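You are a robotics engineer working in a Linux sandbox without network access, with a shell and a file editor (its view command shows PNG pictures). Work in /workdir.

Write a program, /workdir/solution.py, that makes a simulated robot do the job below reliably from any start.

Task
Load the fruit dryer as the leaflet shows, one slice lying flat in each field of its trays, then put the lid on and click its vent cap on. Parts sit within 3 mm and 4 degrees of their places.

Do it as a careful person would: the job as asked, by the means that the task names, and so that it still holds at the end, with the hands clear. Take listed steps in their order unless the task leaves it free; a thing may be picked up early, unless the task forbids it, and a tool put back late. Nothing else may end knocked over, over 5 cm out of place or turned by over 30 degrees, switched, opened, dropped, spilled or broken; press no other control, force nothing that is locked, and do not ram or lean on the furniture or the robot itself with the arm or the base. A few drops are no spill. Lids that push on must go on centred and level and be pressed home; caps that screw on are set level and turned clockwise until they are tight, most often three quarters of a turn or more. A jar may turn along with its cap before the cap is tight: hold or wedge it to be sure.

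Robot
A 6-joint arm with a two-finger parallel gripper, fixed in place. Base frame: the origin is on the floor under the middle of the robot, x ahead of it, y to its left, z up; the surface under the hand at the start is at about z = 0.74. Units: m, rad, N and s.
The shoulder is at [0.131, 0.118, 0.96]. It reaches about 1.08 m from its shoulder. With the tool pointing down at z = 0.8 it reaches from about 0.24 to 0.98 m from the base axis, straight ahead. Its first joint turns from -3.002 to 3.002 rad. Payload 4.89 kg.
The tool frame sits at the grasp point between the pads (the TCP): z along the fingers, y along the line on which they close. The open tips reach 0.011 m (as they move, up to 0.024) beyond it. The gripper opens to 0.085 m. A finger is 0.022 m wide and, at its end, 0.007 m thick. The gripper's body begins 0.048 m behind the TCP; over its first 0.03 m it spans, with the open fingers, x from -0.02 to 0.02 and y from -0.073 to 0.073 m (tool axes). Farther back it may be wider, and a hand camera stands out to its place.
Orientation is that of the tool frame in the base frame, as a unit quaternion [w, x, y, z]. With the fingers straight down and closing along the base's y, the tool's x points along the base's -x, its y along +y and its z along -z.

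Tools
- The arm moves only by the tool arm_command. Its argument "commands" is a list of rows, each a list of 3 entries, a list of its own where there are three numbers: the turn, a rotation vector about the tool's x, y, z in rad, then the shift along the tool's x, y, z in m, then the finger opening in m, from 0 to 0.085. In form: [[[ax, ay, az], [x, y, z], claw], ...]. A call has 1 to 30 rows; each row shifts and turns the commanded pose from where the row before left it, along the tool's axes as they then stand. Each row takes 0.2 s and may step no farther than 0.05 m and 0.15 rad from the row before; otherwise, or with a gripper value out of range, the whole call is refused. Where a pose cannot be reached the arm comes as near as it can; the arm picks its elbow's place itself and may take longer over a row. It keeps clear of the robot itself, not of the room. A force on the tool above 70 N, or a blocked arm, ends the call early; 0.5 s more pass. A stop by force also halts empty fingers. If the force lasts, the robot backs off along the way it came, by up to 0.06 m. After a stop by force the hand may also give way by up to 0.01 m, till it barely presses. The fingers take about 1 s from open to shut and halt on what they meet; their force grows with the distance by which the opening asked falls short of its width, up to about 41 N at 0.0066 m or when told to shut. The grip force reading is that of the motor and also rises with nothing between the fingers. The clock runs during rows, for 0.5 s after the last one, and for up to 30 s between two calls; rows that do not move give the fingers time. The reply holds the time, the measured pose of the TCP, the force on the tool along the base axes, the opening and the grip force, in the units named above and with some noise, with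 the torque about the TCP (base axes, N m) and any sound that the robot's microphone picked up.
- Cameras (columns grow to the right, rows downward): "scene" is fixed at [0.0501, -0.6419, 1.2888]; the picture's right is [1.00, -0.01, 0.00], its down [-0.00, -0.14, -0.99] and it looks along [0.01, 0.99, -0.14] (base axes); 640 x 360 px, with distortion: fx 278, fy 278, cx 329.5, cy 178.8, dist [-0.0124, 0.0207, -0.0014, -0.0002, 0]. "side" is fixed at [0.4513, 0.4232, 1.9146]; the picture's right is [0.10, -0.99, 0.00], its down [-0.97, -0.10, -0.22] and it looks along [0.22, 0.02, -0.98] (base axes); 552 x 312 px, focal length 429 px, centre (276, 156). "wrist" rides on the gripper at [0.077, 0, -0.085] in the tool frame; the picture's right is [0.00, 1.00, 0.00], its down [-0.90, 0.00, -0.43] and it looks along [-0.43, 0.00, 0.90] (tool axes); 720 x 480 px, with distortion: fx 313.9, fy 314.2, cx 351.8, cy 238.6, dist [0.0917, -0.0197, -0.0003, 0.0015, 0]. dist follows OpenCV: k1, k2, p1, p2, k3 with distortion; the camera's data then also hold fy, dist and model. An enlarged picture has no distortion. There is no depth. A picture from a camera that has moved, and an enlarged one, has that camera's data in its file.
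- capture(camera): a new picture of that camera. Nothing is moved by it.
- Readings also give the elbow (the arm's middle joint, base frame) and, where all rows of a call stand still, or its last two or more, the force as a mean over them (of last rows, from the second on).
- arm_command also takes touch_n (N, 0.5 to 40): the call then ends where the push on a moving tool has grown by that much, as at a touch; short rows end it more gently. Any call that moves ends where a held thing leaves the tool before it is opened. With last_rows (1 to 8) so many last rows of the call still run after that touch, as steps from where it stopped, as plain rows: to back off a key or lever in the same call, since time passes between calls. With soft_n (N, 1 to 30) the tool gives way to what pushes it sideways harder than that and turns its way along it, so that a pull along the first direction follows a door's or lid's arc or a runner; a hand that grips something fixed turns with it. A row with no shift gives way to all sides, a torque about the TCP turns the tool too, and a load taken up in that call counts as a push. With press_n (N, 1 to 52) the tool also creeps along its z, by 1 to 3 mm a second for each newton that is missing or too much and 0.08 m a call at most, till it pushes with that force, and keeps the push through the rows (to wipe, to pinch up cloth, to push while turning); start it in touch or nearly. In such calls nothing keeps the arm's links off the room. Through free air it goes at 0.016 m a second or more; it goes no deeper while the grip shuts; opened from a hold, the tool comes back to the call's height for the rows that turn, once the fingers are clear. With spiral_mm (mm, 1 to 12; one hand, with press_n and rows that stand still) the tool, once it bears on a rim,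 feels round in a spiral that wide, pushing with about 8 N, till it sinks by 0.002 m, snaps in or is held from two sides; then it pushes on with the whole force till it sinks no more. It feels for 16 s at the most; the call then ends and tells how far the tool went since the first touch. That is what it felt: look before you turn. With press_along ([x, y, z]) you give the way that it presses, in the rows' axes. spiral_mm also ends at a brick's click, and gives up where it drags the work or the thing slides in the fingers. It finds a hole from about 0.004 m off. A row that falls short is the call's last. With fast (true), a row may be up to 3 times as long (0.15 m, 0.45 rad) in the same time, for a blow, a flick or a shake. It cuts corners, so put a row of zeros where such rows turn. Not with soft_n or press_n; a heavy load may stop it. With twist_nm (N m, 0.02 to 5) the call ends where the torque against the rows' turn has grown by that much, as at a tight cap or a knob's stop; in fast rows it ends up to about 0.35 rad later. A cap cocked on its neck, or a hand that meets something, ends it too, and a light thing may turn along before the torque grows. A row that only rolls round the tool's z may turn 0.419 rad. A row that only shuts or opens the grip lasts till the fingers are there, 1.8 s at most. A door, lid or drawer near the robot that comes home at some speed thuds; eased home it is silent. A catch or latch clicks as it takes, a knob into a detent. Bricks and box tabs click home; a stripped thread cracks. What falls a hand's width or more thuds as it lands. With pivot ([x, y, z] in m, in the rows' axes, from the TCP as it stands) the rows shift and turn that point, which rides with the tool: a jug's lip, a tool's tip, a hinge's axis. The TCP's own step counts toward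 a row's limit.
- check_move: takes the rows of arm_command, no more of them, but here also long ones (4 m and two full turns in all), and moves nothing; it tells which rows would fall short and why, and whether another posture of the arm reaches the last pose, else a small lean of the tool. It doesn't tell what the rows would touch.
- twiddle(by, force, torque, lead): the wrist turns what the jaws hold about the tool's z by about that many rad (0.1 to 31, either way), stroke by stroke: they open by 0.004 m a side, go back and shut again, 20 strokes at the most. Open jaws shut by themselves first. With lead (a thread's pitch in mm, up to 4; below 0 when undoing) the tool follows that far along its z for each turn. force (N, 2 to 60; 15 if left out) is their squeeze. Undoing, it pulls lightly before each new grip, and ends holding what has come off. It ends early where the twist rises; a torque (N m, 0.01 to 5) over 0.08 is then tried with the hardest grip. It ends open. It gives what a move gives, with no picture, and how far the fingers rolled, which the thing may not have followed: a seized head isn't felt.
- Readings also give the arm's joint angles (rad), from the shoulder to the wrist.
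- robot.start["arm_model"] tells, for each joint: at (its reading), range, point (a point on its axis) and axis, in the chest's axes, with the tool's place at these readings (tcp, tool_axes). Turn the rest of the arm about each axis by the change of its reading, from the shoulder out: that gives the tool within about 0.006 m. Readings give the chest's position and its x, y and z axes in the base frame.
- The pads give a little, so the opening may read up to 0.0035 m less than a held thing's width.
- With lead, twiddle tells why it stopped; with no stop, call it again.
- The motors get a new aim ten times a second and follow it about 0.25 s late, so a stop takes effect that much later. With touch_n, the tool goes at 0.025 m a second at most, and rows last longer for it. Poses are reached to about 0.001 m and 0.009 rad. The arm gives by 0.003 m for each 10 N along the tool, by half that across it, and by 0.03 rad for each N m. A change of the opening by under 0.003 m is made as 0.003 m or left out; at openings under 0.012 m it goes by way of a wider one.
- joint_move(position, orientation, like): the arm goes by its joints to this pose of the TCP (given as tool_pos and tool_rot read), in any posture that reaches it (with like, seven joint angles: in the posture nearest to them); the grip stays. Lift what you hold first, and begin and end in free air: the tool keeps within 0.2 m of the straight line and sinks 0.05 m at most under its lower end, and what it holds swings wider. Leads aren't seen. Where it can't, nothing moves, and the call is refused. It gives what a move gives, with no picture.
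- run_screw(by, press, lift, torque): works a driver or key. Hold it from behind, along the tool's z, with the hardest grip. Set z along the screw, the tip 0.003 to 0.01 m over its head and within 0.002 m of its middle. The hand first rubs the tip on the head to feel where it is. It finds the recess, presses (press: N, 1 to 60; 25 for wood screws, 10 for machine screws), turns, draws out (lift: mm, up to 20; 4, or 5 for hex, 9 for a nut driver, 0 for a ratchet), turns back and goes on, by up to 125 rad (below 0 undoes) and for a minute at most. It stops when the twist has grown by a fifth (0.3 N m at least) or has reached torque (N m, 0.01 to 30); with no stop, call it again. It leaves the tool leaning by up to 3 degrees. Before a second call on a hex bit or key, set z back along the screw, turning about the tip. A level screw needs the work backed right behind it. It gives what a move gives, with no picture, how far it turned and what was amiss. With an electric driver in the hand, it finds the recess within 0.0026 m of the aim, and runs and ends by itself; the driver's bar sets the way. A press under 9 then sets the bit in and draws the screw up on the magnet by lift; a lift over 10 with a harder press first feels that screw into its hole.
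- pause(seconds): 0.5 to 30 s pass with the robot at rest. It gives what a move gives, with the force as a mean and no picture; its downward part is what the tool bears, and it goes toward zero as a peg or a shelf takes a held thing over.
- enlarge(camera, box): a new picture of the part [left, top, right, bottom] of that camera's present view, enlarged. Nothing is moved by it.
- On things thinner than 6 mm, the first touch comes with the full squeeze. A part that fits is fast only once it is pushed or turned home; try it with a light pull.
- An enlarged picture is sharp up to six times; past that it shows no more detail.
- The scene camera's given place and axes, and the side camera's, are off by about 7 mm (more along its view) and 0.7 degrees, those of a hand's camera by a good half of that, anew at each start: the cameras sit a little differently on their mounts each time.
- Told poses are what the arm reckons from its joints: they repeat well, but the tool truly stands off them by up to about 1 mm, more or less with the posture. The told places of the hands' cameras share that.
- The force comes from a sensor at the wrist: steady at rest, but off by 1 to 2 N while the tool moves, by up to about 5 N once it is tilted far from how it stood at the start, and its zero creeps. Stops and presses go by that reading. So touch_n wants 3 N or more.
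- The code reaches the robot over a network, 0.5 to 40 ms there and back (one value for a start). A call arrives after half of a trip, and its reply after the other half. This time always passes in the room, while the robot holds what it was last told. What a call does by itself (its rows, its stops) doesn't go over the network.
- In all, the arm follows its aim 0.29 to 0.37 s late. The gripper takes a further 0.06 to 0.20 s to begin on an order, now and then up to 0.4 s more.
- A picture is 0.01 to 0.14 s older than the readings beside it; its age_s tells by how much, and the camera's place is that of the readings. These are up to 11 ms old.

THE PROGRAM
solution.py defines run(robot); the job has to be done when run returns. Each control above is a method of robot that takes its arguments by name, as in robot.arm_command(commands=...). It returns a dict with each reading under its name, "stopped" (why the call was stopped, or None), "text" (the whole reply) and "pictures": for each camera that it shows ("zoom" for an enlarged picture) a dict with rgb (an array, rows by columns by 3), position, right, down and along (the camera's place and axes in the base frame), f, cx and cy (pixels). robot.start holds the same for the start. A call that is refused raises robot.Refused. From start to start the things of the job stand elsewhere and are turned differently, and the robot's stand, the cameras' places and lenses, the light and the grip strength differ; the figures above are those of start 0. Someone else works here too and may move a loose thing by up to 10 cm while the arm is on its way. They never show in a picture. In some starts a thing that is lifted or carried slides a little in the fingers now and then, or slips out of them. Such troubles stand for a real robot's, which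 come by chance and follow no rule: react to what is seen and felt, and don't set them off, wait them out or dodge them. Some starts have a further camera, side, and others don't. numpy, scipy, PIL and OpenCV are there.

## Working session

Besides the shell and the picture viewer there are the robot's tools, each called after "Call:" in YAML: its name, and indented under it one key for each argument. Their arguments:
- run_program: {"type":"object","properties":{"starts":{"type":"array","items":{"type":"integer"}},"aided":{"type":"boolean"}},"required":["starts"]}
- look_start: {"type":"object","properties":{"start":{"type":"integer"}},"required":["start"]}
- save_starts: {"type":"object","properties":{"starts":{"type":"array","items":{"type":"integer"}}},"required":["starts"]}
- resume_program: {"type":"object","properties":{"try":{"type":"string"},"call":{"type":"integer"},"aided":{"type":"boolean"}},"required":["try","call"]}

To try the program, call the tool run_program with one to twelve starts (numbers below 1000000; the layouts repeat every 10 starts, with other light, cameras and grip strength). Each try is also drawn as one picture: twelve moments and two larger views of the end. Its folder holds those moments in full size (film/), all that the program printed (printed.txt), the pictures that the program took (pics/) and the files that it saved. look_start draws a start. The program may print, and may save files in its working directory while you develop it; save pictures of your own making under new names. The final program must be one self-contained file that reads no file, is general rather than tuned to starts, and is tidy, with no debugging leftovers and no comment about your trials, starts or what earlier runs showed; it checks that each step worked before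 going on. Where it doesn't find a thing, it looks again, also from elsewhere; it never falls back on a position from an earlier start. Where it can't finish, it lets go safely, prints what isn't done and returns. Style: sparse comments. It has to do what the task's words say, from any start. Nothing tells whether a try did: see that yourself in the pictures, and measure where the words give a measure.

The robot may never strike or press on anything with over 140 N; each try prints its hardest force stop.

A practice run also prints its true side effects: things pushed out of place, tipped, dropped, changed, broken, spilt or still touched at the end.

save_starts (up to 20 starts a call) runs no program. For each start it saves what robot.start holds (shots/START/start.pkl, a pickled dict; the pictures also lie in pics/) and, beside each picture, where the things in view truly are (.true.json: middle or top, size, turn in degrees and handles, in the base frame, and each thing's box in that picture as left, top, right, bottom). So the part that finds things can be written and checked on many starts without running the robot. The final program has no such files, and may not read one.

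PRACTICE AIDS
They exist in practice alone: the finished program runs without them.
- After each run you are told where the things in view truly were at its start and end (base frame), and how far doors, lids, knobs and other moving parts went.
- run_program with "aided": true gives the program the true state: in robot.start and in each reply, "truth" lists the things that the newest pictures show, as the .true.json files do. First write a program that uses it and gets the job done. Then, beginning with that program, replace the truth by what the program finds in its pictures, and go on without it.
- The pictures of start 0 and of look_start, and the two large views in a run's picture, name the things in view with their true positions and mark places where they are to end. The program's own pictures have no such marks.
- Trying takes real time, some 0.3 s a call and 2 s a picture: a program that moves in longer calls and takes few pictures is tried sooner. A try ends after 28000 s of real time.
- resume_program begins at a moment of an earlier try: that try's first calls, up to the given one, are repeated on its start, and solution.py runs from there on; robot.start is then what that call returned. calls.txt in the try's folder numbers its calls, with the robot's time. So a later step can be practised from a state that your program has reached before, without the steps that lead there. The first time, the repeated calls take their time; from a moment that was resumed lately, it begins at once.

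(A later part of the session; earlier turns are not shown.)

```bash
cd /workdir; cat src/e_hunt.py src/f_bench.py
```

```text
class Hunt:
    """Seeks the pose of a fallen thing that best explains several views."""

    def __init__(self, views, kind, things, relief):
        self.views, self.kind, self.relief = views, kind, relief
        self.shape, self.body = KINDS[kind], body_of(kind)
        self.known = [pose for each, pose in things if each == kind]
        self.taken = np.array([carry(pose, self.shape.height / 2 * UP) for pose in self.known] + [-UP])
        edges = self.shape.edges
        if kind == 'tray':
            edges = edges[edges[:, 2] != FLOOR]
        self.edges = edges[::len(edges) // (40 if self.shape.radius else 130)]
        self.random = np.random.default_rng(0)
        if self.shape.radius:
            self.skin = self.skin_of()
            self.evidence = [self.evidence_in(view) for view in views]

    def skin_of(self):
        """Points on the coloured faces, with normals as long as their share of a face's area."""
        radius, height = self.shape.radius, self.shape.height
        face = rings(radius * np.array([0.5, 0.75, 0.92]), [0], 14)
        points = [face, face + height * UP]
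        normals = [np.tile(side * UP / len(face), (len(face), 1)) for side in (-1, 1)]
        if self.kind == 'cap':
            points.append(rings([radius], height * np.array([0.1, 0.5, 0.9]), 14))
            normals.append(points[-1] * (1, 1, 0) * 2 * height / radius ** 2 / len(face))
        return np.vstack(points), np.vstack(normals)

    def evidence_in(self, view):
        """1 for the thing's colour, -1 for another, 0 where its colour is pale or accounted for."""
        unexplained = copy(view)
        unexplained.clear = view.clear.copy()
        for pose in self.known:
            unexplained.hide(carry(pose, self.body))
        rich, pale = (cv2.morphologyEx(view.coloured(self.kind, share).astype(np.uint8), cv2.MORPH_CLOSE, np.ones((5, 5)))
                      for share in (1.0, 0.35))
        return np.float32(rich * unexplained.clear) - (1 - pale) * view.clear

    @staticmethod
    def pick(image, pixels):
        height, width = image.shape[:2]
        x, y = (np.clip(pixels[..., i] + 0.5, 0, size - 1).astype(int) for i, size in enumerate((width, height)))
        return image[y, x]

    def blur(self, reach):
        """Prepares each view's edge directions, as doubled angles, at that scale."""
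        self.directions = []
        for view in self.views:
            sigma = max(500 * reach, 0.8)
            lab = cv2.GaussianBlur(view.lab, (0, 0), sigma)
            dx, dy = (cv2.Sobel(lab, cv2.CV_32F, i, 1 - i, scale=sigma / 8) for i in (1, 0))
            size = (dx * dx + dy * dy).sum(2) + 1.0
            self.directions.append(((dx + 1j * dy) ** 2).sum(2) * view.clear / size)

    def marks(self, poses, index):
        """How well the edges, and the colours, of the thing in each pose agree with one view."""
        view, edges = self.views[index], self.edges
        camera = view.pose[:3, 3]
        eye = np.einsum('ni,nij->nj', camera - poses[:, :3, 3], poses[:, :3, :3])
        way = eye / np.linalg.norm(eye, axis=1, keepdims=True)
        slant = (eye @ edges[:, 3:6].T - (edges[:, :3] * edges[:, 3:6]).sum(1)) / np.maximum(eye[:, 2:], 1e-3)
        points = carry_all(poses, edges[:, :3])
        pixels = view.project(points)
        along = view.project(carry_all(poses, edges[:, :3] + 1e-3 * np.cross(UP, edges[:, 3:6]))) - pixels
        turned = np.exp(-2j * np.arctan2(along[..., 1], along[..., 0]))
        due = (slant >= edges[:, 9]) & (slant < edges[:, 10])
        strength = -(self.pick(self.directions[index], pixels) * turned).real * ~self.relief.hides(points, camera)
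        edge_mark = np.maximum(way[:, 2], 0) * (strength * due).sum(1) / (due.sum(1) + 1)
        if not self.shape.radius:
            return edge_mark, 0 * edge_mark
        points = carry_all(poses, self.skin[0])
        area = np.maximum(way @ self.skin[1].T, 0) * ~self.relief.hides(points, camera)
        halo = view.project(carry_all(poses, rings([1.35 * self.shape.radius], [self.shape.height / 2], 14)))
        spill = np.abs(way[:, 2]) * np.maximum(self.pick(self.evidence[index], halo), 0).mean(1)
        return edge_mark, (area * self.pick(self.evidence[index], view.project(points))).sum(1) - spill

    def score(self, poses):
        scores = []
        for some in np.array_split(poses, len(poses) // 2000 + 1):
            marks = np.mean([self.marks(some, index) for index in range(len(self.views))], axis=0)
            sunk = np.clip(self.relief.depth(carry_all(some, self.body)) - 0.006, 0, 0.01).mean(1)
            middles = carry_all(some, self.shape.height / 2 * UP[None])
            taken = np.linalg.norm(middles - self.taken, axis=2).min(1) < 0.008
            scores.append(marks.sum(0) - 100 * sunk - taken)
        return np.concatenate(scores)

    def scatter(self, poses, shift, angle):
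        poses = poses.copy()
        turns = Rotation.from_rotvec(self.random.normal(size=(len(poses), 3)) * angle).as_matrix()
        poses[:, :3, :3] = turns @ poses[:, :3, :3]
        poses[:, :3, 3] += self.random.normal(size=(len(poses), 3)) * shift
        return poses

    def guesses(self, near):
        if not self.shape.radius:
            poses = self.scatter(np.tile(level(near[:3, 3], yaw_of(near)), (40000, 1, 1)), 0.05, 0.25)
            poses[:, 2, 3] += self.relief.depth(carry_all(poses, self.body)).max(1)
            return poses
        points = near[:3, 3] + self.random.uniform(-0.6, 0.6, (300000, 3))
        points[:, 2] += self.relief.depth(points) + self.random.uniform(0.005, 0.04, len(points))
        spots = [cv2.blur(each, (9, 9)).clip(-0.3, 1) - cv2.blur(each, (121, 121)).clip(0, 1) for each in self.evidence]
        votes = sum(self.pick(spot, view.project(points)) for view, spot in zip(self.views, spots))
        votes -= 2 * np.linalg.norm(points - near[:3, 3], axis=1) + 9 * (np.abs(np.hypot(*points.T[:2]) - 0.75) > 0.35)
        poses = np.tile(np.eye(4), (12000, 1, 1))
        poses[:, :3, :3] = Rotation.random(len(poses), random_state=0).as_matrix()
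        poses[:, :3, 3] = np.repeat(points[np.argsort(-votes)[:1500]], 8, 0) - self.shape.height / 2 * poses[:, :3, 2]
        return poses

    def run(self, near):
        """The best pose that small random changes lead to, and its score."""
        poses = self.guesses(near)
        for keep, reach in ((120, 0.008), (60, 0.006), (30, 0.004), (16, 0.002), (8, 0.001), (4, 0.0005)):
            self.blur(reach)
            poses = poses[np.argsort(-self.score(poses))[:keep]]
            for _ in range(4):
                count = 1800 // keep
                trials = self.scatter(np.repeat(poses, count, 0), reach / 2, reach / (self.shape.radius or 0.16))
                trials[::count] = poses
                poses = trials[self.score(trials).reshape(keep, count).argmax(1) + count * np.arange(keep)]
        scores = self.score(poses)
        return self.facing(self.polish(poses[scores.argmax()]), UP), scores.max()

    def facing(self, pose, way):
        """A slice's pose, read so that its upper face is the one that looks that way."""
        if self.kind in SLICES and pose[:3, 2] @ way < 0:
            return pose @ frame(SLICE_HEIGHT * UP, turn((np.pi, 0, 0)))
        return pose

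    def polish(self, pose):
        """Least squares on the edges that the views show close to the pose."""
        for reach in (0.003, 0.003, 0.002, 0.0012):
            sights = []
            for view in self.views:
                camera = view.pose[:3, 3]
                shown = self.facing(pose, camera - pose[:3, 3])
                edges = self.shape.edges[~self.relief.hides(carry(shown, self.shape.edges[:, :3]), camera)]
                sights.append((view, view.trace(edges, shown, reach)[0], np.linalg.inv(pose) @ shown))
            if sum(len(trace.model) for _, trace, _ in sights) < 30:
                break
            change, _ = solve(lambda change: np.concatenate([view.misfit(trace, altered(pose, change) @ side)
                                                             for view, trace, side in sights]),
                              np.zeros(6), LOOSE / 4, np.maximum(reach * np.array([600, 400, 250]), 0.6))
            pose = altered(pose, change)
        return pose

# ---------------------------------------------------------------- the table

CAMERA_AT = np.array([0.077, 0.0, -0.085])
GAZE = np.array([-0.2, 0.0, 0.98])
ANY_YAW = np.arange(0, np.pi, 0.05)


class Bench:
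    """Where the hand camera has last seen the dryer and the loose things."""

    def __init__(self, robot, arm):
        self.robot, self.arm = robot, arm
        self.mount, self.balance = np.eye(4), np.ones(3)
        self.table, self.base = 0.74, None
        self.stack, self.laid, self.board = [], [], []
        self.loose = {kind: [] for kind in KINDS}
        self.homes = {kind: [] for kind in KINDS}
        self.askew = 0.0

    def seat(self, number):
        """The pose of the part that lies on that many others above the base."""
        return raised(self.base, BASE_HEIGHT + number * TRAY_PITCH)

    @property
    def top(self):
        return self.seat(len(self.stack) - 1)

    def field(self, place):
        return self.top @ level((*place, FLOOR))

    @property
    def cruise(self):
        """A height at which the tool, and what it holds, clears everything."""
        return self.table + BASE_HEIGHT + LIP + len(self.stack) * TRAY_PITCH + 0.055

    def blocks(self):
        blocks = [part_block(self.base, BASE_HEIGHT + (len(self.stack) - 1) * TRAY_PITCH)]
        blocks += blocks_of(self.stack[-1], self.top) if self.stack else [part_block(self.base, BASE_HEIGHT + LIP)]
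        return blocks + self.board + [block for kind, pose in self.things() for block in blocks_of(kind, pose)]

    def blocks_above(self, pose):
        return [block for block in self.blocks() if top_of(block) > pose[2, 3] + 0.005]

    def things(self):
        return self.laid + [(kind, pose) for kind, poses in self.loose.items() for pose in poses]

    def relief(self, margin=0.0):
        return Relief(self.table, self.blocks(), margin)

    def on_stack(self, pose, margin=0.0):
        return clearance(pose[None, :3, 3] * (1, 1, 0), [part_block(self.base, 0)]) < margin

    def lies_free(self, kind, pose):
        """Whether a thing lies flat on the table, or a slice on the board, with room to take it."""
        grounds = [self.table] + [top_of(block) for block in self.board if kind in SLICES]
        room = clearance(carry(pose, body_of(kind)), self.blocks_above(pose))
        return (tilt_of(pose) < (0.12 if KINDS[kind].radius else 0.04)
                and min(abs(pose[2, 3] - ground) for ground in grounds) < 0.004
                and room > (0.005 if KINDS[kind].radius else -0.003))

    def capture(self):
        return {**self.arm.reply, **self.robot.capture(camera='wrist')}

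    def look(self):
        return View(self.capture(), self.mount, self.balance)

    def go_to_see(self, point, distance, yaw=0.0, lean=0.0):
        for lean in np.arange(lean, 1.0, 0.05):
            rotation = pointing(yaw + self.askew, lean)
            pose = frame(point - rotation @ (distance * GAZE + CAMERA_AT), rotation)
            if self.arm.reaches(pose):
                break
        self.arm.travel(self.arm.drawn_in(pose), self.cruise)

    def look_at(self, point, distance, yaw=0.0):
        self.go_to_see(point, distance, yaw)
        return self.look()

    def sweep(self):
        """Views of the table all round the robot, those near the dryer first."""
        spots = [(0.8, 0.5), (0.6, 0.25), (0.62, 0.85), (0.92, 0.9), (0.9, 0.15), (0.62, -0.35), (0.9, -0.35)]
        for radius, bearing in spots if self.base is None else spots[:5]:
            yield self.look_at(radius * heading(bearing) + self.table * UP, 0.42, bearing)

    def facing(self):
        """The yaw at which the camera looks across the dryer, away from the robot."""
        bearing = bearing_of(self.base)
        return bearing + wrap(yaw_of(self.base) + np.pi / 2 - bearing, np.pi)

    def base_in(self, view):
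        score, place = view.scan(GRILLE, self.table, count=1)[0]
        if score > 0.6:
            return view.scan(BASE, self.table, ANY_YAW, place[:3, 3], 0.008, count=1)[0][1]
        return None

    def find_base(self):
        self.base = None
        for view in self.sweep():
            self.base = self.base_in(view)
            if self.base is not None:
                return self.calibrate()
        raise Mishap('the dryer is not in sight')

    def calibrate(self):
        """Fits the camera's place on the hand, and the base, to views from several sides."""
        replies, facing = [], self.facing()
        for aside, distance, yaw, lean in ((0, 0.19, 1.3, 0), (0.16, 0.27, 0, 0), (0, 0.26, 0, 0.35),
                                           (-0.16, 0.27, 0, 0), (0, 0.19, -1.3, 0), (0, 0.19, 0, 0), (0, 0.3, 0, 0)):
            self.go_to_see(self.seat(0)[:3, 3] + aside * heading(facing + np.pi / 2), distance, facing + yaw, lean)
            replies.append(self.capture())
        views = [View(reply, np.eye(4), self.balance) for reply in replies]
        fits = [fit(view, BASE, self.base, np.array([0.01, 0.01, 0.006, 0.02, 0.02, 0.04]), 0.014) for view in views]
        if min(found.support for found in fits) < 0.6:
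            raise Mishap('the dryer is not where it was')
        traces = [view.trace(BASE, found.pose, 0.0012)[0] for view, found in zip(views, fits)]

        def misfits(values):
            mount, base = altered(np.eye(4), values[:6]), altered(self.base, values[6:])
            return [view.misfit(trace, base, view.told @ mount) for view, trace in zip(views, traces)]

        leeway = np.r_[[0.005] * 3, [0.015] * 3, [0.02] * 3, 0.0005, 0.0005, 0.1]
        values, _ = solve(lambda values: np.concatenate(misfits(values)), np.zeros(12), leeway, (30, 10, 3, 1, 1, 1))
        if max(np.median(np.abs(errors)) for errors in misfits(values)) > 0.9:
            raise Mishap('the views of the dryer disagree')
        self.mount, self.table = altered(np.eye(4), values[:6]), self.table + values[8]
        self.base = level(self.base[:3, 3] + values[6:9], yaw_of(self.base) + values[11])
        plate = views[-1].colour(carry(self.base, outline(0.016, BASE_HEIGHT, ANY)[:, :3]))
        grey = np.median(plate, axis=0)
        self.balance = self.balance * grey.mean() / grey
        self.find_knob([View(reply, self.mount, self.balance) for reply in replies])

    def find_knob(self, views):
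        front = np.array(list(product(np.arange(-0.1, 0.1, 0.003), [-HALF_WIDTH - 0.008], np.arange(0.012, 0.05, 0.003))))
        sides = [self.base, self.base @ level((0, 0, 0), np.pi)]
        shares = [max(teal(view.colour(carry(side, front))) for view in views
                      if carry(np.linalg.inv(side), view.pose[:3, 3])[1] < 0.2) for side in sides]
        if max(shares) < 0.01:
            raise Mishap('the knob of the dryer is not in sight')
        self.base = sides[np.argmax(shares)]

    def follow_stack(self, view, anywhere=True):
        """Measures the dryer anew by its topmost part. Tells whether the view shows it."""
        kind = self.stack[-1] if self.stack else None
        rise = self.top[2, 3] - self.table if kind else 0.0

        def check(guess):
            if kind:
                return measure(view, kind, guess, LYING)
            found = fit(view, BASE, guess, LYING, 0.0031)
            return found.pose if found.support > 0.7 else None

        pose = check(raised(self.base, rise))
        if pose is None and anywhere:
            guess = view.scan(KINDS[kind].outline, self.table + rise, ANY_YAW, self.base[:3, 3], 0.16, 1)[0][1] \
                if kind else self.base_in(view)
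            pose = None if guess is None else check(alike(guess, self.base))
        if pose is not None:
            self.base = level((*pose[:2, 3], self.table), yaw_of(pose))
        return pose is not None

    def view_stack(self):
        """A view from above that shows the dryer where it now stands."""
        self.arm.opening = OPEN
        for distance, yaw in ((0.24, 0), (0.36, 0), (0.24, 0), (0.3, 0.7), (0.24, 0), (0.3, -0.7), (0.24, 0)):
            before = self.base
            view = self.look_at(raised(self.seat(len(self.stack)), LIP)[:3, 3], distance, self.facing() + yaw)
            if self.follow_stack(view) and apart(before, self.base) < 0.02 and distance < 0.3:
                return view
        raise Mishap('the dryer is not where it was')

    def note(self, view, kind):
        """Brings the loose things of a kind up to date with a view, and lists those in it."""
        round_one, found = KINDS[kind].radius, []
        spacing = 0.03 if round_one else 0.14
        places = view.scan(KINDS[kind].outline, self.table + BOARD_HEIGHT * (kind in SLICES),
                           (0.0,) if round_one else ANY_YAW, count=10 if round_one else 4)
        for score, guess in places:
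            if score < (0.25 if round_one else 0.3) or kind == 'lid' and roughness(view, guess) > 1.3:
                continue
            pose = measure(view, kind, guess, LYING)
            if kind == 'tray' and pose is not None and slatted(view, pose) < 0.8:
                continue
            if pose is not None and not self.on_stack(pose) and all(apart(pose, other) > spacing for other in found):
                found.append(pose)
        self.loose[kind] = found + [old for old in self.loose[kind] if all(apart(old, new) > spacing for new in found)]
        return found

    def forget(self, kind, pose):
        self.loose[kind] = [other for other in self.loose[kind] if apart(other, pose) > 0.02]

    def survey(self):
        for view in self.sweep():
            for kind in KINDS:
                self.note(view, kind)
        self.homes = {kind: self.homes[kind] or list(self.loose[kind]) for kind in KINDS}
        self.board = [Block(level((*home[:2, 3], self.table), yaw_of(self.base)), 0.045, 0.045, BOARD_HEIGHT, 0.01)
                      for fruit in SLICES for home in self.homes[fruit]]

    def hint(self, kind):
        """Where a loose thing of this kind was last seen, the nearest to the robot."""
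        if not self.loose[kind]:
            self.survey()
        if not self.loose[kind]:
            raise Mishap(f'no {kind} is in sight')
        return min(self.loose[kind], key=lambda pose: np.hypot(*pose[:2, 3]))

    def note_laid(self, view):
        """Finds the kind and pose of each slice that lies in the topmost tray."""
        known, self.laid = self.laid, []
        for fruit in SLICES:
            for score, guess in view.scan(SLICE_OUTLINES[fruit], self.top[2, 3] + FLOOR,
                                          around=self.base[:3, 3], within=0.13, count=8):
                if score > 0.25 and self.on_stack(guess):
                    pose = measure(view, fruit, guess, LYING)
                    if pose is not None and all(apart(pose, other) > 0.01 for _, other in self.laid):
                        self.laid.append((fruit, pose))
        self.laid += [(fruit, pose) for fruit, pose in known
                      if has_flesh(view, fruit, pose) and all(apart(pose, other) > 0.02 for _, other in self.laid)]

    def views_round(self, pose):
        point = np.r_[pose[:2, 3], self.table + (self.cruise - self.table) * 0.3]
        for distance, yaw, lean in ((0.33, 1.3, 0.3), (0.33, 0, 0.3), (0.33, -1.3, 0.3), (0.33, 0, -0.2)):
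            self.go_to_see(point, distance, bearing_of(pose) + yaw, lean)
            yield self.look()

    def find_stray(self, kind, near):
        """The pose, however it is tilted, of a thing that was lost near there."""
        def hunt(views, around):
            return Hunt(list(views), kind, self.things(), self.relief(-0.002)).run(around)

        for swept in (False, True):
            found, score = hunt(self.sweep() if swept else self.views_round(near), near)
            if swept or score > 0.15 and apart(found, near) > 0.1:
                found, score = hunt(self.views_round(found), found)
            if score > (0.5 if KINDS[kind].radius else 0.25):
                return found
        raise Mishap(f'the {kind} is not in sight')
```

```bash
cd /workdir; cat src/g_job.py
```

```text
# ---------------------------------------------------------------- the hand

HELD = {'tray': np.array([0.005, 0.003, 0.004, 0.08, 0.08, 0.05]),
        'lid': np.array([0.005, 0.003, 0.004, 0.08, 0.08, 0.05]),
        'cap': np.array([0.005, 0.003, 0.004, 0.002, 0.002, 0.05]),
        **dict.fromkeys(SLICES, np.array([0.005, 0.005, 0.0002, 0.08, 0.08, 0.05]))}
MARGIN = 0.0015
LEANS = (-0.95, 0.3)
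SIGHT = np.linspace(CAMERA_AT, (0.015, 0, 0), 25)


def upright(pose):
    """The same place and tilt, without any yaw."""
    axis = np.cross(UP, pose[:3, 2])
    return frame(pose[:3, 3], turn(axis * tilt_of(pose) / (np.linalg.norm(axis) + 1e-12)))


def grasp(kind, thing, yaw, lean):
    """The tool's pose that holds a thing, its finger tips just clear of what lies under them."""
    shape, rotation = KINDS[kind], pointing(yaw, lean)
    tips = shape.floor + MARGIN + 0.011 * abs(np.sin(lean))
    back = tip_length(shape.thickness) - (shape.contact - tips) / np.cos(lean)
    return upright(thing) @ frame(shape.contact * UP - back * rotation[:, 2], rotation)


def pinch(kind, thing, yaw, lean, aside, depth):
    """The tool's pose that holds a round thing, the tips that deep past the middle of its rim."""
    shape, rotation = KINDS[kind], pointing(yaw, lean)
    offset = rotation @ (aside, 0, depth - tip_length(shape.thickness))
    return upright(thing) @ frame(shape.height / 2 * UP + offset, rotation)


class Hand:
    """Takes, carries and sets down one thing at a time, and keeps note of one that went astray."""

    def __init__(self, arm, bench):
        self.arm, self.bench = arm, bench
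        self.held = self.hold = self.stray = None
        self.fumbles, self.balked = 0, []

    @property
    def load(self):
        return self.arm.pose @ self.hold

    def holding(self):
        """Whether the thing is between the fingers. A slice is gripped too lightly to feel."""
        if self.held not in SLICES:
            return abs(self.arm.width - KINDS[self.held].thickness) < (0.0015 if self.held == 'tray' else 0.004)
        if clearance(carry(self.arm.pose, SIGHT), self.bench.blocks()) < 0.002:
            return True
        view = self.bench.look()
        face = view.project(carry(self.load, rings((0.012, 0.016), [SLICE_HEIGHT / 2])))
        return view.sample(np.float32(view.coloured(self.held)), face).mean() > 0.3

    def roomiest(self, kind, poses, blocks, enough, needed=-1.0, sight=SIGHT[:0]):
        """The index of the first pose within reach that leaves the hand enough room, else of the roomiest."""
        shape, options = KINDS[kind], [(needed, 1)]
        hand = np.vstack([hand_points(shape.thickness), hand_points(shape.thickness + 2 * shape.play), sight])
        leaflet = Block(level(self.bench.base[:3, 3], self.bench.facing()) @ level((0.33, 0, 0)), 0.2, 1.0, 0.35)
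        for index, pose in enumerate(poses):
            if self.arm.reaches(pose, raised(pose, 0.06)):
                near = [block for block in blocks if apart(block.pose, pose) < 0.3] + [leaflet]
                options.append((min(clearance(carry(pose, hand), near), enough), -index))
                if options[-1][0] == enough:
                    break
        return None if max(options) is options[0] else -max(options)[1]

    def choose_grasp(self, kind, thing, postures):
        poses = [grasp(kind, thing, *posture) for posture in postures]
        index = self.roomiest(kind, poses, self.bench.blocks_above(thing), 0.005, -0.001, SIGHT)
        return None if index is None else postures[index]

    def hover(self, kind, pose):
        shape = KINDS[kind]
        self.arm.opening = shape.thickness + 2 * shape.play
        self.arm.travel(self.arm.drawn_in(raised(pose, 0.05 if shape.radius else 0.1)), self.bench.cruise)

    def close_on(self, kind, thing):
        arm, thickness = self.arm, KINDS[kind].thickness
        if kind in SLICES:
            for opening in (thickness, thickness - 0.0012):
                arm.grip(opening + 0.004, opening)
                if arm.reply['gripper_force'] > 0.4 or arm.width > opening + 0.0005:
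                    break
        else:
            arm.grip(0.0)
        self.held, self.hold = kind, np.linalg.inv(arm.pose) @ thing
        self.hold[1, 3] = 0

    def take(self, kind, thing, postures):
        """Grips a loose thing where a last look shows it. Tells the pose that it has there."""
        arm, bench, shape = self.arm, self.bench, KINDS[kind]
        bench.forget(kind, thing)
        posture = self.choose_grasp(kind, thing, postures)
        self.stray = kind, thing
        self.fumbles += 1
        if posture is None:
            raise Mishap(f'the {kind} is hard to reach')
        yaw, lean = posture
        self.hover(kind, grasp(kind, thing, yaw, lean))
        view = bench.look()
        seen = measure(view, kind, thing, np.array([0.02, 0.02, 0.005, 0.01, 0.01, 0.1]), 0.01)
        if seen is None:
            raise Mishap(f'the {kind} is not where it was')
        if not shape.radius:
            yaw += wrap(yaw_of(seen) - yaw_of(thing))
        thing = level(seen[:3, 3], yaw if shape.radius else yaw_of(seen))
        pose = grasp(kind, thing, yaw, lean)
        if not shape.radius:
            arm.move(raised(pose, 0.04))
        if arm.lower(pose, 0.011 if kind in SLICES else 0.0) > 0.003:
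            raise Mishap(f'the fingers met something above the {kind}')
        if kind in SLICES:
            # The finger tips have felt the height that the slice lies at, which places it along the line of sight.
            ground = carry(arm.pose, hand_points(arm.width))[:, 2].min() if arm.reply['stopped'] else seen[2, 3]
            sight = seen[:3, 3] + SLICE_HEIGHT * UP - view.pose[:3, 3]
            thing = shifted(thing, sight * (ground - seen[2, 3]) / sight[2])
            arm.move(grasp(kind, thing, yaw, lean), step=0.004)
        elif arm.reply['stopped']:
            arm.move(raised(arm.aim, MARGIN))
        self.close_on(kind, thing)
        try:
            self.check_hold()
        except Mishap:
            self.held = None
            raise
        self.fumbles = 0
        if not shape.radius:
            bench.homes[kind].insert(0, thing)
        return thing

    def check_hold(self):
        """Measures how the thing lies in the fingers, and returns the view with it blanked out."""
        kind, view, expected = self.held, self.bench.look(), self.load
        seen = measure(view, kind, expected, HELD[kind], 0.01, kind in SLICES)
        if seen is None or (apart(seen, expected) > 0.005 if kind in SLICES else not self.holding()):
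            raise Mishap(f'the {kind} does not lie in the fingers as it should')
        if KINDS[kind].radius:
            view.hide(carry(seen, body_of(kind)))
        if kind not in SLICES:
            self.hold = np.linalg.inv(view.tool) @ seen
        return view

    def route(self, goal):
        """Poses that lead to above the goal, no higher than the hand and its load have to go."""
        arm, relief = self.arm, self.bench.relief(0.02)
        body = np.vstack([hand_points(arm.width), carry(self.hold, body_of(self.held))])
        line = [arm.aim] + arm.line(arm.aim, goal, 0.015)
        needs = np.array([pose[2, 3] + relief.depth(carry(pose, body)).max() + 0.016 for pose in line])
        heights = np.minimum(np.maximum.accumulate(needs), np.maximum.accumulate(needs[::-1])[::-1])
        heights = heights.max() - (heights.max() - np.maximum(heights[:-1], heights[1:])) // 0.02 * 0.02
        path = []
        for height, legs in groupby(range(len(heights)), heights.__getitem__):
            legs = list(legs)
            path += [at_height(line[index], height) for index in (legs[0], legs[-1] + 1)]
        return [arm.drawn_in(pose) for pose in path]

    def carry_over(self, goal, check):
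        """Brings the tool above the goal; where the load seems to slip, it is checked first."""
        for _ in range(6):
            if self.arm.move(*self.route(goal), step=0.03):
                return
            if not self.arm.felt_slip:
                break
            check()
        raise Mishap(f'the {self.held} could not be carried: {self.arm.reply["stopped"]}')

    def carry_to(self, target):
        self.carry_over(target @ np.linalg.inv(self.hold), self.check_hold)
        return self.check_hold()

    def lower_onto(self, target, beyond):
        """Lowers the held thing until it bears. Tells the height left over."""
        for _ in range(4):
            short = self.arm.lower(target @ np.linalg.inv(self.hold), beyond)
            if not self.arm.felt_slip or short < 0.001:
                break
            self.check_hold()
        return short

    def release(self, gap):
        self.arm.grip(KINDS[self.held].thickness + gap)
        self.held = self.stray = None
        self.arm.lift(0.035)

    def set_down(self, target):
        soft = self.held in SLICES
        if self.lower_onto(target, 0.001 if soft else 0.004) > 0.003:
            raise Mishap(f'the {self.held} caught on something')
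        self.release(0.0047 if soft else 0.014)

    def resting_pose(self):
        """The tool's pose that lays the held thing, as level as may be, on a free place that one came from."""
        kind, bench, body = self.held, self.bench, body_of(self.held)
        homes = bench.homes[kind]
        if kind in SLICES:
            homes = [home for fruit in SLICES for home in bench.homes[fruit] if apart(home, self.load) > 0.06]
            homes.sort(key=lambda home: apart(home, self.load))
        home = max(homes + [level((*self.load[:2, 3], bench.table), yaw_of(self.load))],
                   key=lambda pose: min(clearance(carry(pose, body), bench.blocks_above(pose)), 0.008))
        if not KINDS[kind].radius:
            return alike(home, self.load) @ np.linalg.inv(self.hold)
        lean = np.clip(np.arctan2(-self.hold[0, 2], -self.hold[2, 2]), *LEANS)
        middle = carry(self.hold, KINDS[kind].height / 2 * UP)
        points = np.vstack([carry(self.hold, body), hand_points(self.arm.width)])
        yaw, poses = yaw_of(self.arm.aim) + np.pi, []
        for turned in sorted(np.arange(-12, 12) * np.pi / 12, key=abs):
            rotation = pointing(yaw + turned, lean)
            pose = frame(home[:3, 3] - rotation @ middle, rotation)
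            poses.append(raised(pose, home[2, 3] - carry(pose, points)[:, 2].min()))
        index = self.roomiest(kind, poses, bench.blocks_above(home), 0.005)
        if index is None:
            raise Mishap(f'there is no place for the {kind}')
        return poses[index]

    def put_back(self):
        def check():
            if not self.holding():
                raise Mishap(f'the {kind} slipped out of the fingers')

        kind, pose = self.held, self.resting_pose()
        self.carry_over(pose, check)
        for _ in range(4):
            self.arm.lower(pose, 0.001 if kind in SLICES else 0.01)
            if not self.arm.felt_slip:
                break
        place = self.load
        self.release(0.014)
        self.stray = kind, place

    def let_go(self):
        """Puts back what the hand holds, or else sets it down where it is, and lifts the hand clear."""
        arm, bench = self.arm, self.bench
        try:
            if self.held and self.holding():
                self.put_back()
        except Mishap:
            if self.holding():
                arm.lower(raised(arm.aim, bench.relief().depth(carry(self.load, body_of(self.held))).max()), 0.005)
        if self.held:
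            self.stray, self.held = (self.held, self.load), None
        if arm.opening < 0.06 and arm.aim[2, 3] < bench.cruise:
            arm.grip(max(arm.width + 0.005, 0.013))
        arm.lift(max(bench.cruise - arm.aim[2, 3], 0))
        arm.grip(OPEN)

    def pick_up(self, kind, thing, random):
        """Grips a thing that lies askew or on others, and puts it back where it came from."""
        shape, options, self.fumbles = KINDS[kind], [], 0
        if shape.radius:
            for yaw, lean, aside, depth in product(np.arange(24) * np.pi / 12, np.arange(-15, 15) * 0.2,
                                                   (0, 0.006, -0.006), (0.007, 0.0045, 0.0025)):
                if kind == 'cap' or abs(lean) < 2:
                    left = abs(lean - np.clip(lean, *LEANS))
                    cost = 3 * left + 0.5 * abs(lean) + 60 * abs(aside) - 60 * depth
                    options.append((cost, pinch(kind, thing, yaw, lean, aside, depth)))
        else:
            own = yaw_of(np.linalg.inv(upright(thing)) @ thing)
            for yaw, lean in product(np.arange(0, 6, np.pi if kind == 'tray' else np.pi / 2), np.arange(-3, 3) * 0.15):
                options.append((2 * abs(lean), grasp(kind, thing, own + yaw, lean)))
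        balked = np.array([pose[:3, 1] for pose in self.balked if apart(pose, thing) < 0.03] + [0 * UP])
        options = [(cost + np.arccos(-pose[2, 2]) + 2 * (np.abs(balked @ pose[:3, 1]) > 0.94).sum()
                    + random.uniform(0, 0.3), pose) for cost, pose in options if pose[2, 2] < -0.5]
        poses = [pose for _, pose in sorted(options, key=lambda option: option[0])]
        table = Block(level((*thing[:2, 3], self.bench.table)), 1.0, 1.0, 0.0)
        index = self.roomiest(kind, poses, self.bench.blocks() + [table], 0.002)
        if index is None:
            raise Mishap(f'the {kind} is out of reach')
        self.balked.append(poses[index])
        self.hover(kind, poses[index])
        self.arm.move(raised(poses[index], 0.04))
        if self.arm.lower(poses[index]) > 0.005:
            raise Mishap(f'the fingers met something above the {kind}')
        self.close_on(kind, thing)
        if not self.holding():
            self.held = None
            raise Mishap(f'the fingers missed the {kind}')
        self.balked.pop()
        self.put_back()


# ---------------------------------------------------------------- the job

STEPS = ['find the dryer', 'set the first tray', 'fill it', 'set the second tray', 'fill it',
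         'put the lid on', 'put the cap on', 'click the cap home']


class Job:
    def __init__(self, robot):
        self.arm = Arm(robot)
        self.bench = Bench(robot, self.arm)
        self.hand = Hand(self.arm, self.bench)
        self.random = np.random.default_rng(0)
        self.done, self.nudges, self.pressed = 0, Counter(), False

    def advance(self):
        """Looks at how things stand, and does what comes next."""
        bench = self.bench
        if not self.done:
            bench.find_base()
            bench.survey()
            self.done = 1
        elif self.hand.stray:
            self.recover(*self.hand.stray)
        else:
            view, parts = bench.view_stack(), len(bench.stack)
            if 'lid' in bench.stack:
                self.close_vent(view)
            elif not parts or self.fill(view, LEAFLET[parts - 1]):
                self.done = 2 * parts + 1
                self.stack_up('tray' if parts < len(LEAFLET) else 'lid')

    def recover(self, kind, near):
        """Finds a thing that went astray, and brings it to lie flat and free again."""
        bench, hand, shape = self.bench, self.hand, KINDS[kind]
        hand.stray = None
        thing = bench.find_stray(kind, near)
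        if not shape.radius and self.seated(kind, thing):
            return self.add_to_stack(kind)
        if bench.on_stack(thing):
            if kind in SLICES and bench.stack[-1:] == ['tray'] and self.slide_home(kind, thing):
                return
            if kind == 'cap' and apart(thing, bench.top) < 0.003 and tilt_of(thing) < 0.1:
                return
        elif bench.lies_free(kind, thing) and hand.fumbles < 3:
            return bench.loose[kind].append(level(thing[:3, 3], yaw_of(thing)))
        hand.stray = kind, thing
        hand.pick_up(kind, thing, self.random)

    def nearest_field(self, piece):
        return min(BACK_ROW + FRONT_ROW, key=lambda place: apart(piece, self.bench.field(place)))

    def slide_home(self, fruit, piece):
        """Slides a slice that fell into the tray toward its field, if that is free. Tells whether it is."""
        bench, place = self.bench, self.nearest_field(piece)
        field = bench.field(place)
        if LEAFLET[len(bench.stack) - 1][place] != fruit or any(apart(field, other) < 0.02 for _, other in bench.laid):
            return False
        if tilt_of(piece) < 0.07 and abs(piece[2, 3] - field[2, 3]) < 0.003:
            bench.laid.append((fruit, level((*piece[:2, 3], field[2, 3]))))
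            return True
        if tilt_of(piece) > 0.7 or self.nudges[place] > 2:
            return False
        self.hand.stray = fruit, piece
        self.nudge(fruit, piece, place)
        return True

    def seated(self, kind, pose):
        seat = self.bench.seat(len(self.bench.stack))
        return abs(pose[2, 3] - seat[2, 3]) < 0.002 and tilt_of(pose) < 0.015 and apart(pose, seat) < 0.01

    def add_to_stack(self, kind):
        self.bench.stack.append(kind)
        self.bench.laid, self.nudges = [], Counter()
        self.done += 1

    def postures(self, kind, thing, leans=(0.0, 0.1, 0.2)):
        """Yaws and leans for a tray or the lid, the same on the table as on the dryer."""
        seat, postures = self.bench.seat(len(self.bench.stack)), []
        for lean, side in product(leans, (0, 1)):
            turned = (np.pi / 2 if kind == 'lid' else np.pi) + side * np.pi
            pose = grasp(kind, seat, yaw_of(seat) + turned, lean)
            if self.arm.reaches(pose, raised(pose, 0.03)):
                postures.append((yaw_of(alike(thing, seat)) + turned, lean))
        return postures

    def draw_near(self, tray):
        """Pulls a tray by its near wall to a free place where the hand reaches its middle."""
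        arm, bench = self.arm, self.bench
        seen = measure(bench.look_at(tray[:3, 3], 0.3, bearing_of(tray)), 'tray', tray, LYING, 0.01)
        bench.forget('tray', tray)
        self.hand.stray = 'tray', tray
        if seen is None:
            raise Mishap('the tray is not where it was')
        blocks = bench.blocks_above(seen)
        rim = carry(seen, outline(0, 0, ANY)[::3, :3])
        shifts = [np.array([x, y, 0]) for x, y in product(np.arange(-0.3, 0.1, 0.01), repeat=2)]
        for shift in sorted(shifts, key=np.linalg.norm):
            goal = shifted(seen, shift)
            poses = [raised(grasp('tray', goal, *posture), 0.13) for posture in self.postures('tray', goal, [0])]
            if any(map(arm.reaches, poses)) and all(clearance(rim + share * shift, blocks) > 0.008 * share
                                                    for share in np.linspace(1, 0.1, 10)):
                break
        else:
            raise Mishap('there is no room to draw the tray near')
        wall = HALF_WIDTH - WALL_WIDTH / 2
        poses = [grasp('tray', seen @ level((x, y, 0.002)), yaw_of(seen) + side, lean) for lean, x, y, side in
                 product((0, 0.15, -0.15, 0.3, -0.3), (0.06, -0.06, 0.085, -0.085), (wall, -wall), (0, np.pi))]
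        poses = [pose for pose in poses if arm.reaches(shifted(pose, shift))]
        index = self.hand.roomiest('tray', poses, blocks, 0.005)
        if index is None:
            raise Mishap('the tray is out of reach')
        arm.opening = 0.025
        arm.travel(raised(poses[index], 0.05), bench.cruise)
        if arm.lower(poses[index]) > 0.004:
            raise Mishap('the fingers met something above the tray')
        arm.grip(0.0)
        if abs(arm.width - WALL_WIDTH) > 0.003:
            raise Mishap('the fingers missed the tray')
        arm.move(shifted(poses[index], shift), step=0.015)
        arm.grip(0.025)
        self.hand.stray = None
        bench.loose['tray'].append(goal)
        return goal

    def stack_up(self, kind):
        """Sets a tray or the lid on the dryer."""
        bench, hand = self.bench, self.hand
        thing = bench.hint(kind)
        poses = [raised(grasp(kind, thing, *posture), 0.06) for posture in self.postures(kind, thing)]
        if kind == 'tray' and not any(map(self.arm.reaches, poses)):
            thing = self.draw_near(thing)
        thing = hand.take(kind, thing, self.postures(kind, thing))
        seat = alike(bench.seat(len(bench.stack)), thing)
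        hand.carry_to(seat)
        hand.set_down(seat)
        hand.stray = kind, seat
        seen = measure(bench.look_at(raised(seat, TRAY_PITCH)[:3, 3], 0.24, bench.facing()), kind, seat, LOOSE)
        if seen is None or not self.seated(kind, seen):
            raise Mishap(f'the {kind} is not seated')
        hand.stray = None
        self.add_to_stack(kind)

    def field_posture(self, fruit, field):
        """The diagonal of a field along which the fingers fit, and the lean that reaches it."""
        yaw = bearing_of(field) + wrap(yaw_of(field) + np.pi / 4 - bearing_of(field), np.pi / 2)
        for lean in np.arange(0, 0.5, 0.04):
            if self.arm.reaches(raised(grasp(fruit, field, yaw, lean), 0.05)):
                return yaw, lean
        raise Mishap('a field of the tray is out of reach')

    def lay(self, fruit, place):
        """Lays a slice in a field of the topmost tray."""
        bench, hand = self.bench, self.hand
        yaw, lean = self.field_posture(fruit, bench.field(place))
        turns = sorted(np.arange(-7, 8) * 0.25, key=abs)
        hand.take(fruit, bench.hint(fruit), [(yaw + bench.askew + each, lean) for each in turns])
        bench.follow_stack(hand.carry_to(level(bench.field(place)[:3, 3], yaw)))
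        field = bench.field(place)
        hand.set_down(level(field[:3, 3], yaw + wrap(yaw_of(field) + np.pi / 4 - yaw, np.pi / 2)))
        self.nudges[place] = 0

    def nudge(self, fruit, piece, place):
        """Slides a slice to the middle of its field with the finger tips on its top."""
        arm, field = self.arm, self.bench.field(place)
        self.nudges[place] += 1
        rotation = pointing(*self.field_posture(fruit, field))
        top = carry(piece, SLICE_HEIGHT * UP)
        tips = top + (0.011 * abs(rotation[2, 0]) + 0.02 * np.sin(tilt_of(piece))) * UP
        pose = frame(tips - tip_length(0.028) * rotation[:, 2], rotation)
        shift = (field[:3, 3] - top) * (1, 1, 0)
        arm.opening = 0.028
        arm.travel(raised(pose, 0.03), self.bench.cruise)
        if abs(arm.lower(pose, 0.006)) < 0.005:
            if tilt_of(piece) < 0.04 and piece[2, 3] < field[2, 3] + 0.002:
                arm.move(raised(arm.aim, -0.0006), shifted(raised(arm.aim, -0.0006), shift), step=0.001, touch_n=7)
            else:
                arm.move(shifted(arm.aim, shift), step=0.001, press_n=3.0)
        arm.lift(0.04)

    def fill(self, view, wanted):
        """Does the next thing that the topmost tray needs. Tells whether it needed nothing."""
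        bench, vacant = self.bench, dict(wanted)
        bench.note_laid(view)
        for fruit, piece in bench.laid:
            place = self.nearest_field(piece)
            belongs = vacant.pop(place, None) == fruit
            if belongs and apart(piece, bench.field(place)) < 0.0018 + 0.0002 * min(self.nudges[place], 3):
                continue
            bench.laid = [entry for entry in bench.laid if entry[1] is not piece]
            if belongs and self.nudges[place] < 6:
                self.nudge(fruit, piece, place)
            else:
                self.hand.stray = fruit, piece
                self.hand.pick_up(fruit, piece, self.random)
            return False
        for place, fruit in product(vacant, set(wanted.values())):
            floor = view.project(carry(bench.field(place), rings((0.012, 0.02, 0.027), [SLICE_HEIGHT])))
            if view.sample(np.float32(view.coloured(fruit)), floor).mean() > 0.3:
                self.hand.stray = fruit, bench.field(place)
                raise Mishap(f'a slice of {fruit} does not lie flat')
        if vacant:
            place = max(vacant, key=lambda place: apart(bench.field(place), bench.hint(vacant[place])))
            self.lay(vacant[place], place)
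        return not vacant

    def close_vent(self, view):
        bench = self.bench
        cap = measure(view, 'cap', raised(bench.top, GLASS_TOP + 0.002), HELD['cap'])
        if cap is None or apart(cap, bench.top) > 0.003:
            self.done, self.pressed = STEPS.index('put the cap on'), False
            self.put_cap()
        elif not self.pressed:
            self.done = STEPS.index('click the cap home')
            self.press_cap()
        else:
            self.done = len(STEPS)

    def put_cap(self):
        arm, bench, hand = self.arm, self.bench, self.hand
        cap = bench.hint('cap')
        # Far out, the hand leans with its camera on top, clear of the table.
        postures = [(bearing_of(cap) + aside + np.pi * (lean > 0.3), -lean if lean > 0.3 else lean)
                    for lean in np.arange(0, 1.15, 0.05) for aside in (0, 0.15, -0.15, 0.3, -0.3)]
        cap = hand.take('cap', cap, postures)
        neck = level(raised(bench.top, GLASS_TOP)[:3, 3], yaw_of(cap) + bearing_of(bench.top) - bearing_of(cap))
        hand.carry_to(neck)
        hand.lower_onto(raised(neck, NECK_TOP - GLASS_TOP), 0.008)
        if hand.holding():
            arm.feel_in(8)
        if 'snap' not in arm.reply['text'] and not (hand.holding() and hand.load[2, 3] < neck[2, 3] + 0.008):
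            raise Mishap('the cap did not go onto the neck')
        hand.release(0.016)

    def press_cap(self):
        arm, bench = self.arm, self.bench
        height = GLASS_TOP + CAP_HEIGHT + 0.002 + tip_length(0.012)
        pose = frame(bench.top[:3, 3] + height * UP, pointing(bench.facing()))
        arm.opening = 0.012
        arm.travel(raised(pose, 0.03), bench.cruise)
        arm.lower(pose, 0.004)
        arm.move(raised(arm.aim, -0.015), step=0.0005, touch_n=28)
        short = arm.pose[2, 3] - pose[2, 3]
        arm.lift(0.04)
        if short > 0.003:
            raise Mishap('the cap does not go home')
        self.pressed = True


def run(robot):
    job, best, idle = Job(robot), (0, 0), 0
    while job.done < len(STEPS) and idle < 25:
        try:
            job.advance()
        except (Mishap, robot.Refused) as mishap:
            print(f'Looking again: {mishap}')
            job.hand.let_go()
            job.bench.askew = job.random.uniform(-0.25, 0.25)
        progress = job.done, len(job.bench.laid)
        best, idle = max(best, progress), 0 if progress > best else idle + 1
    if job.done < len(STEPS):
        job.hand.let_go()
        print('Not done: ' + ', '.join(STEPS[job.done:]))
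    else:
        print('The dryer is loaded and closed.')
```

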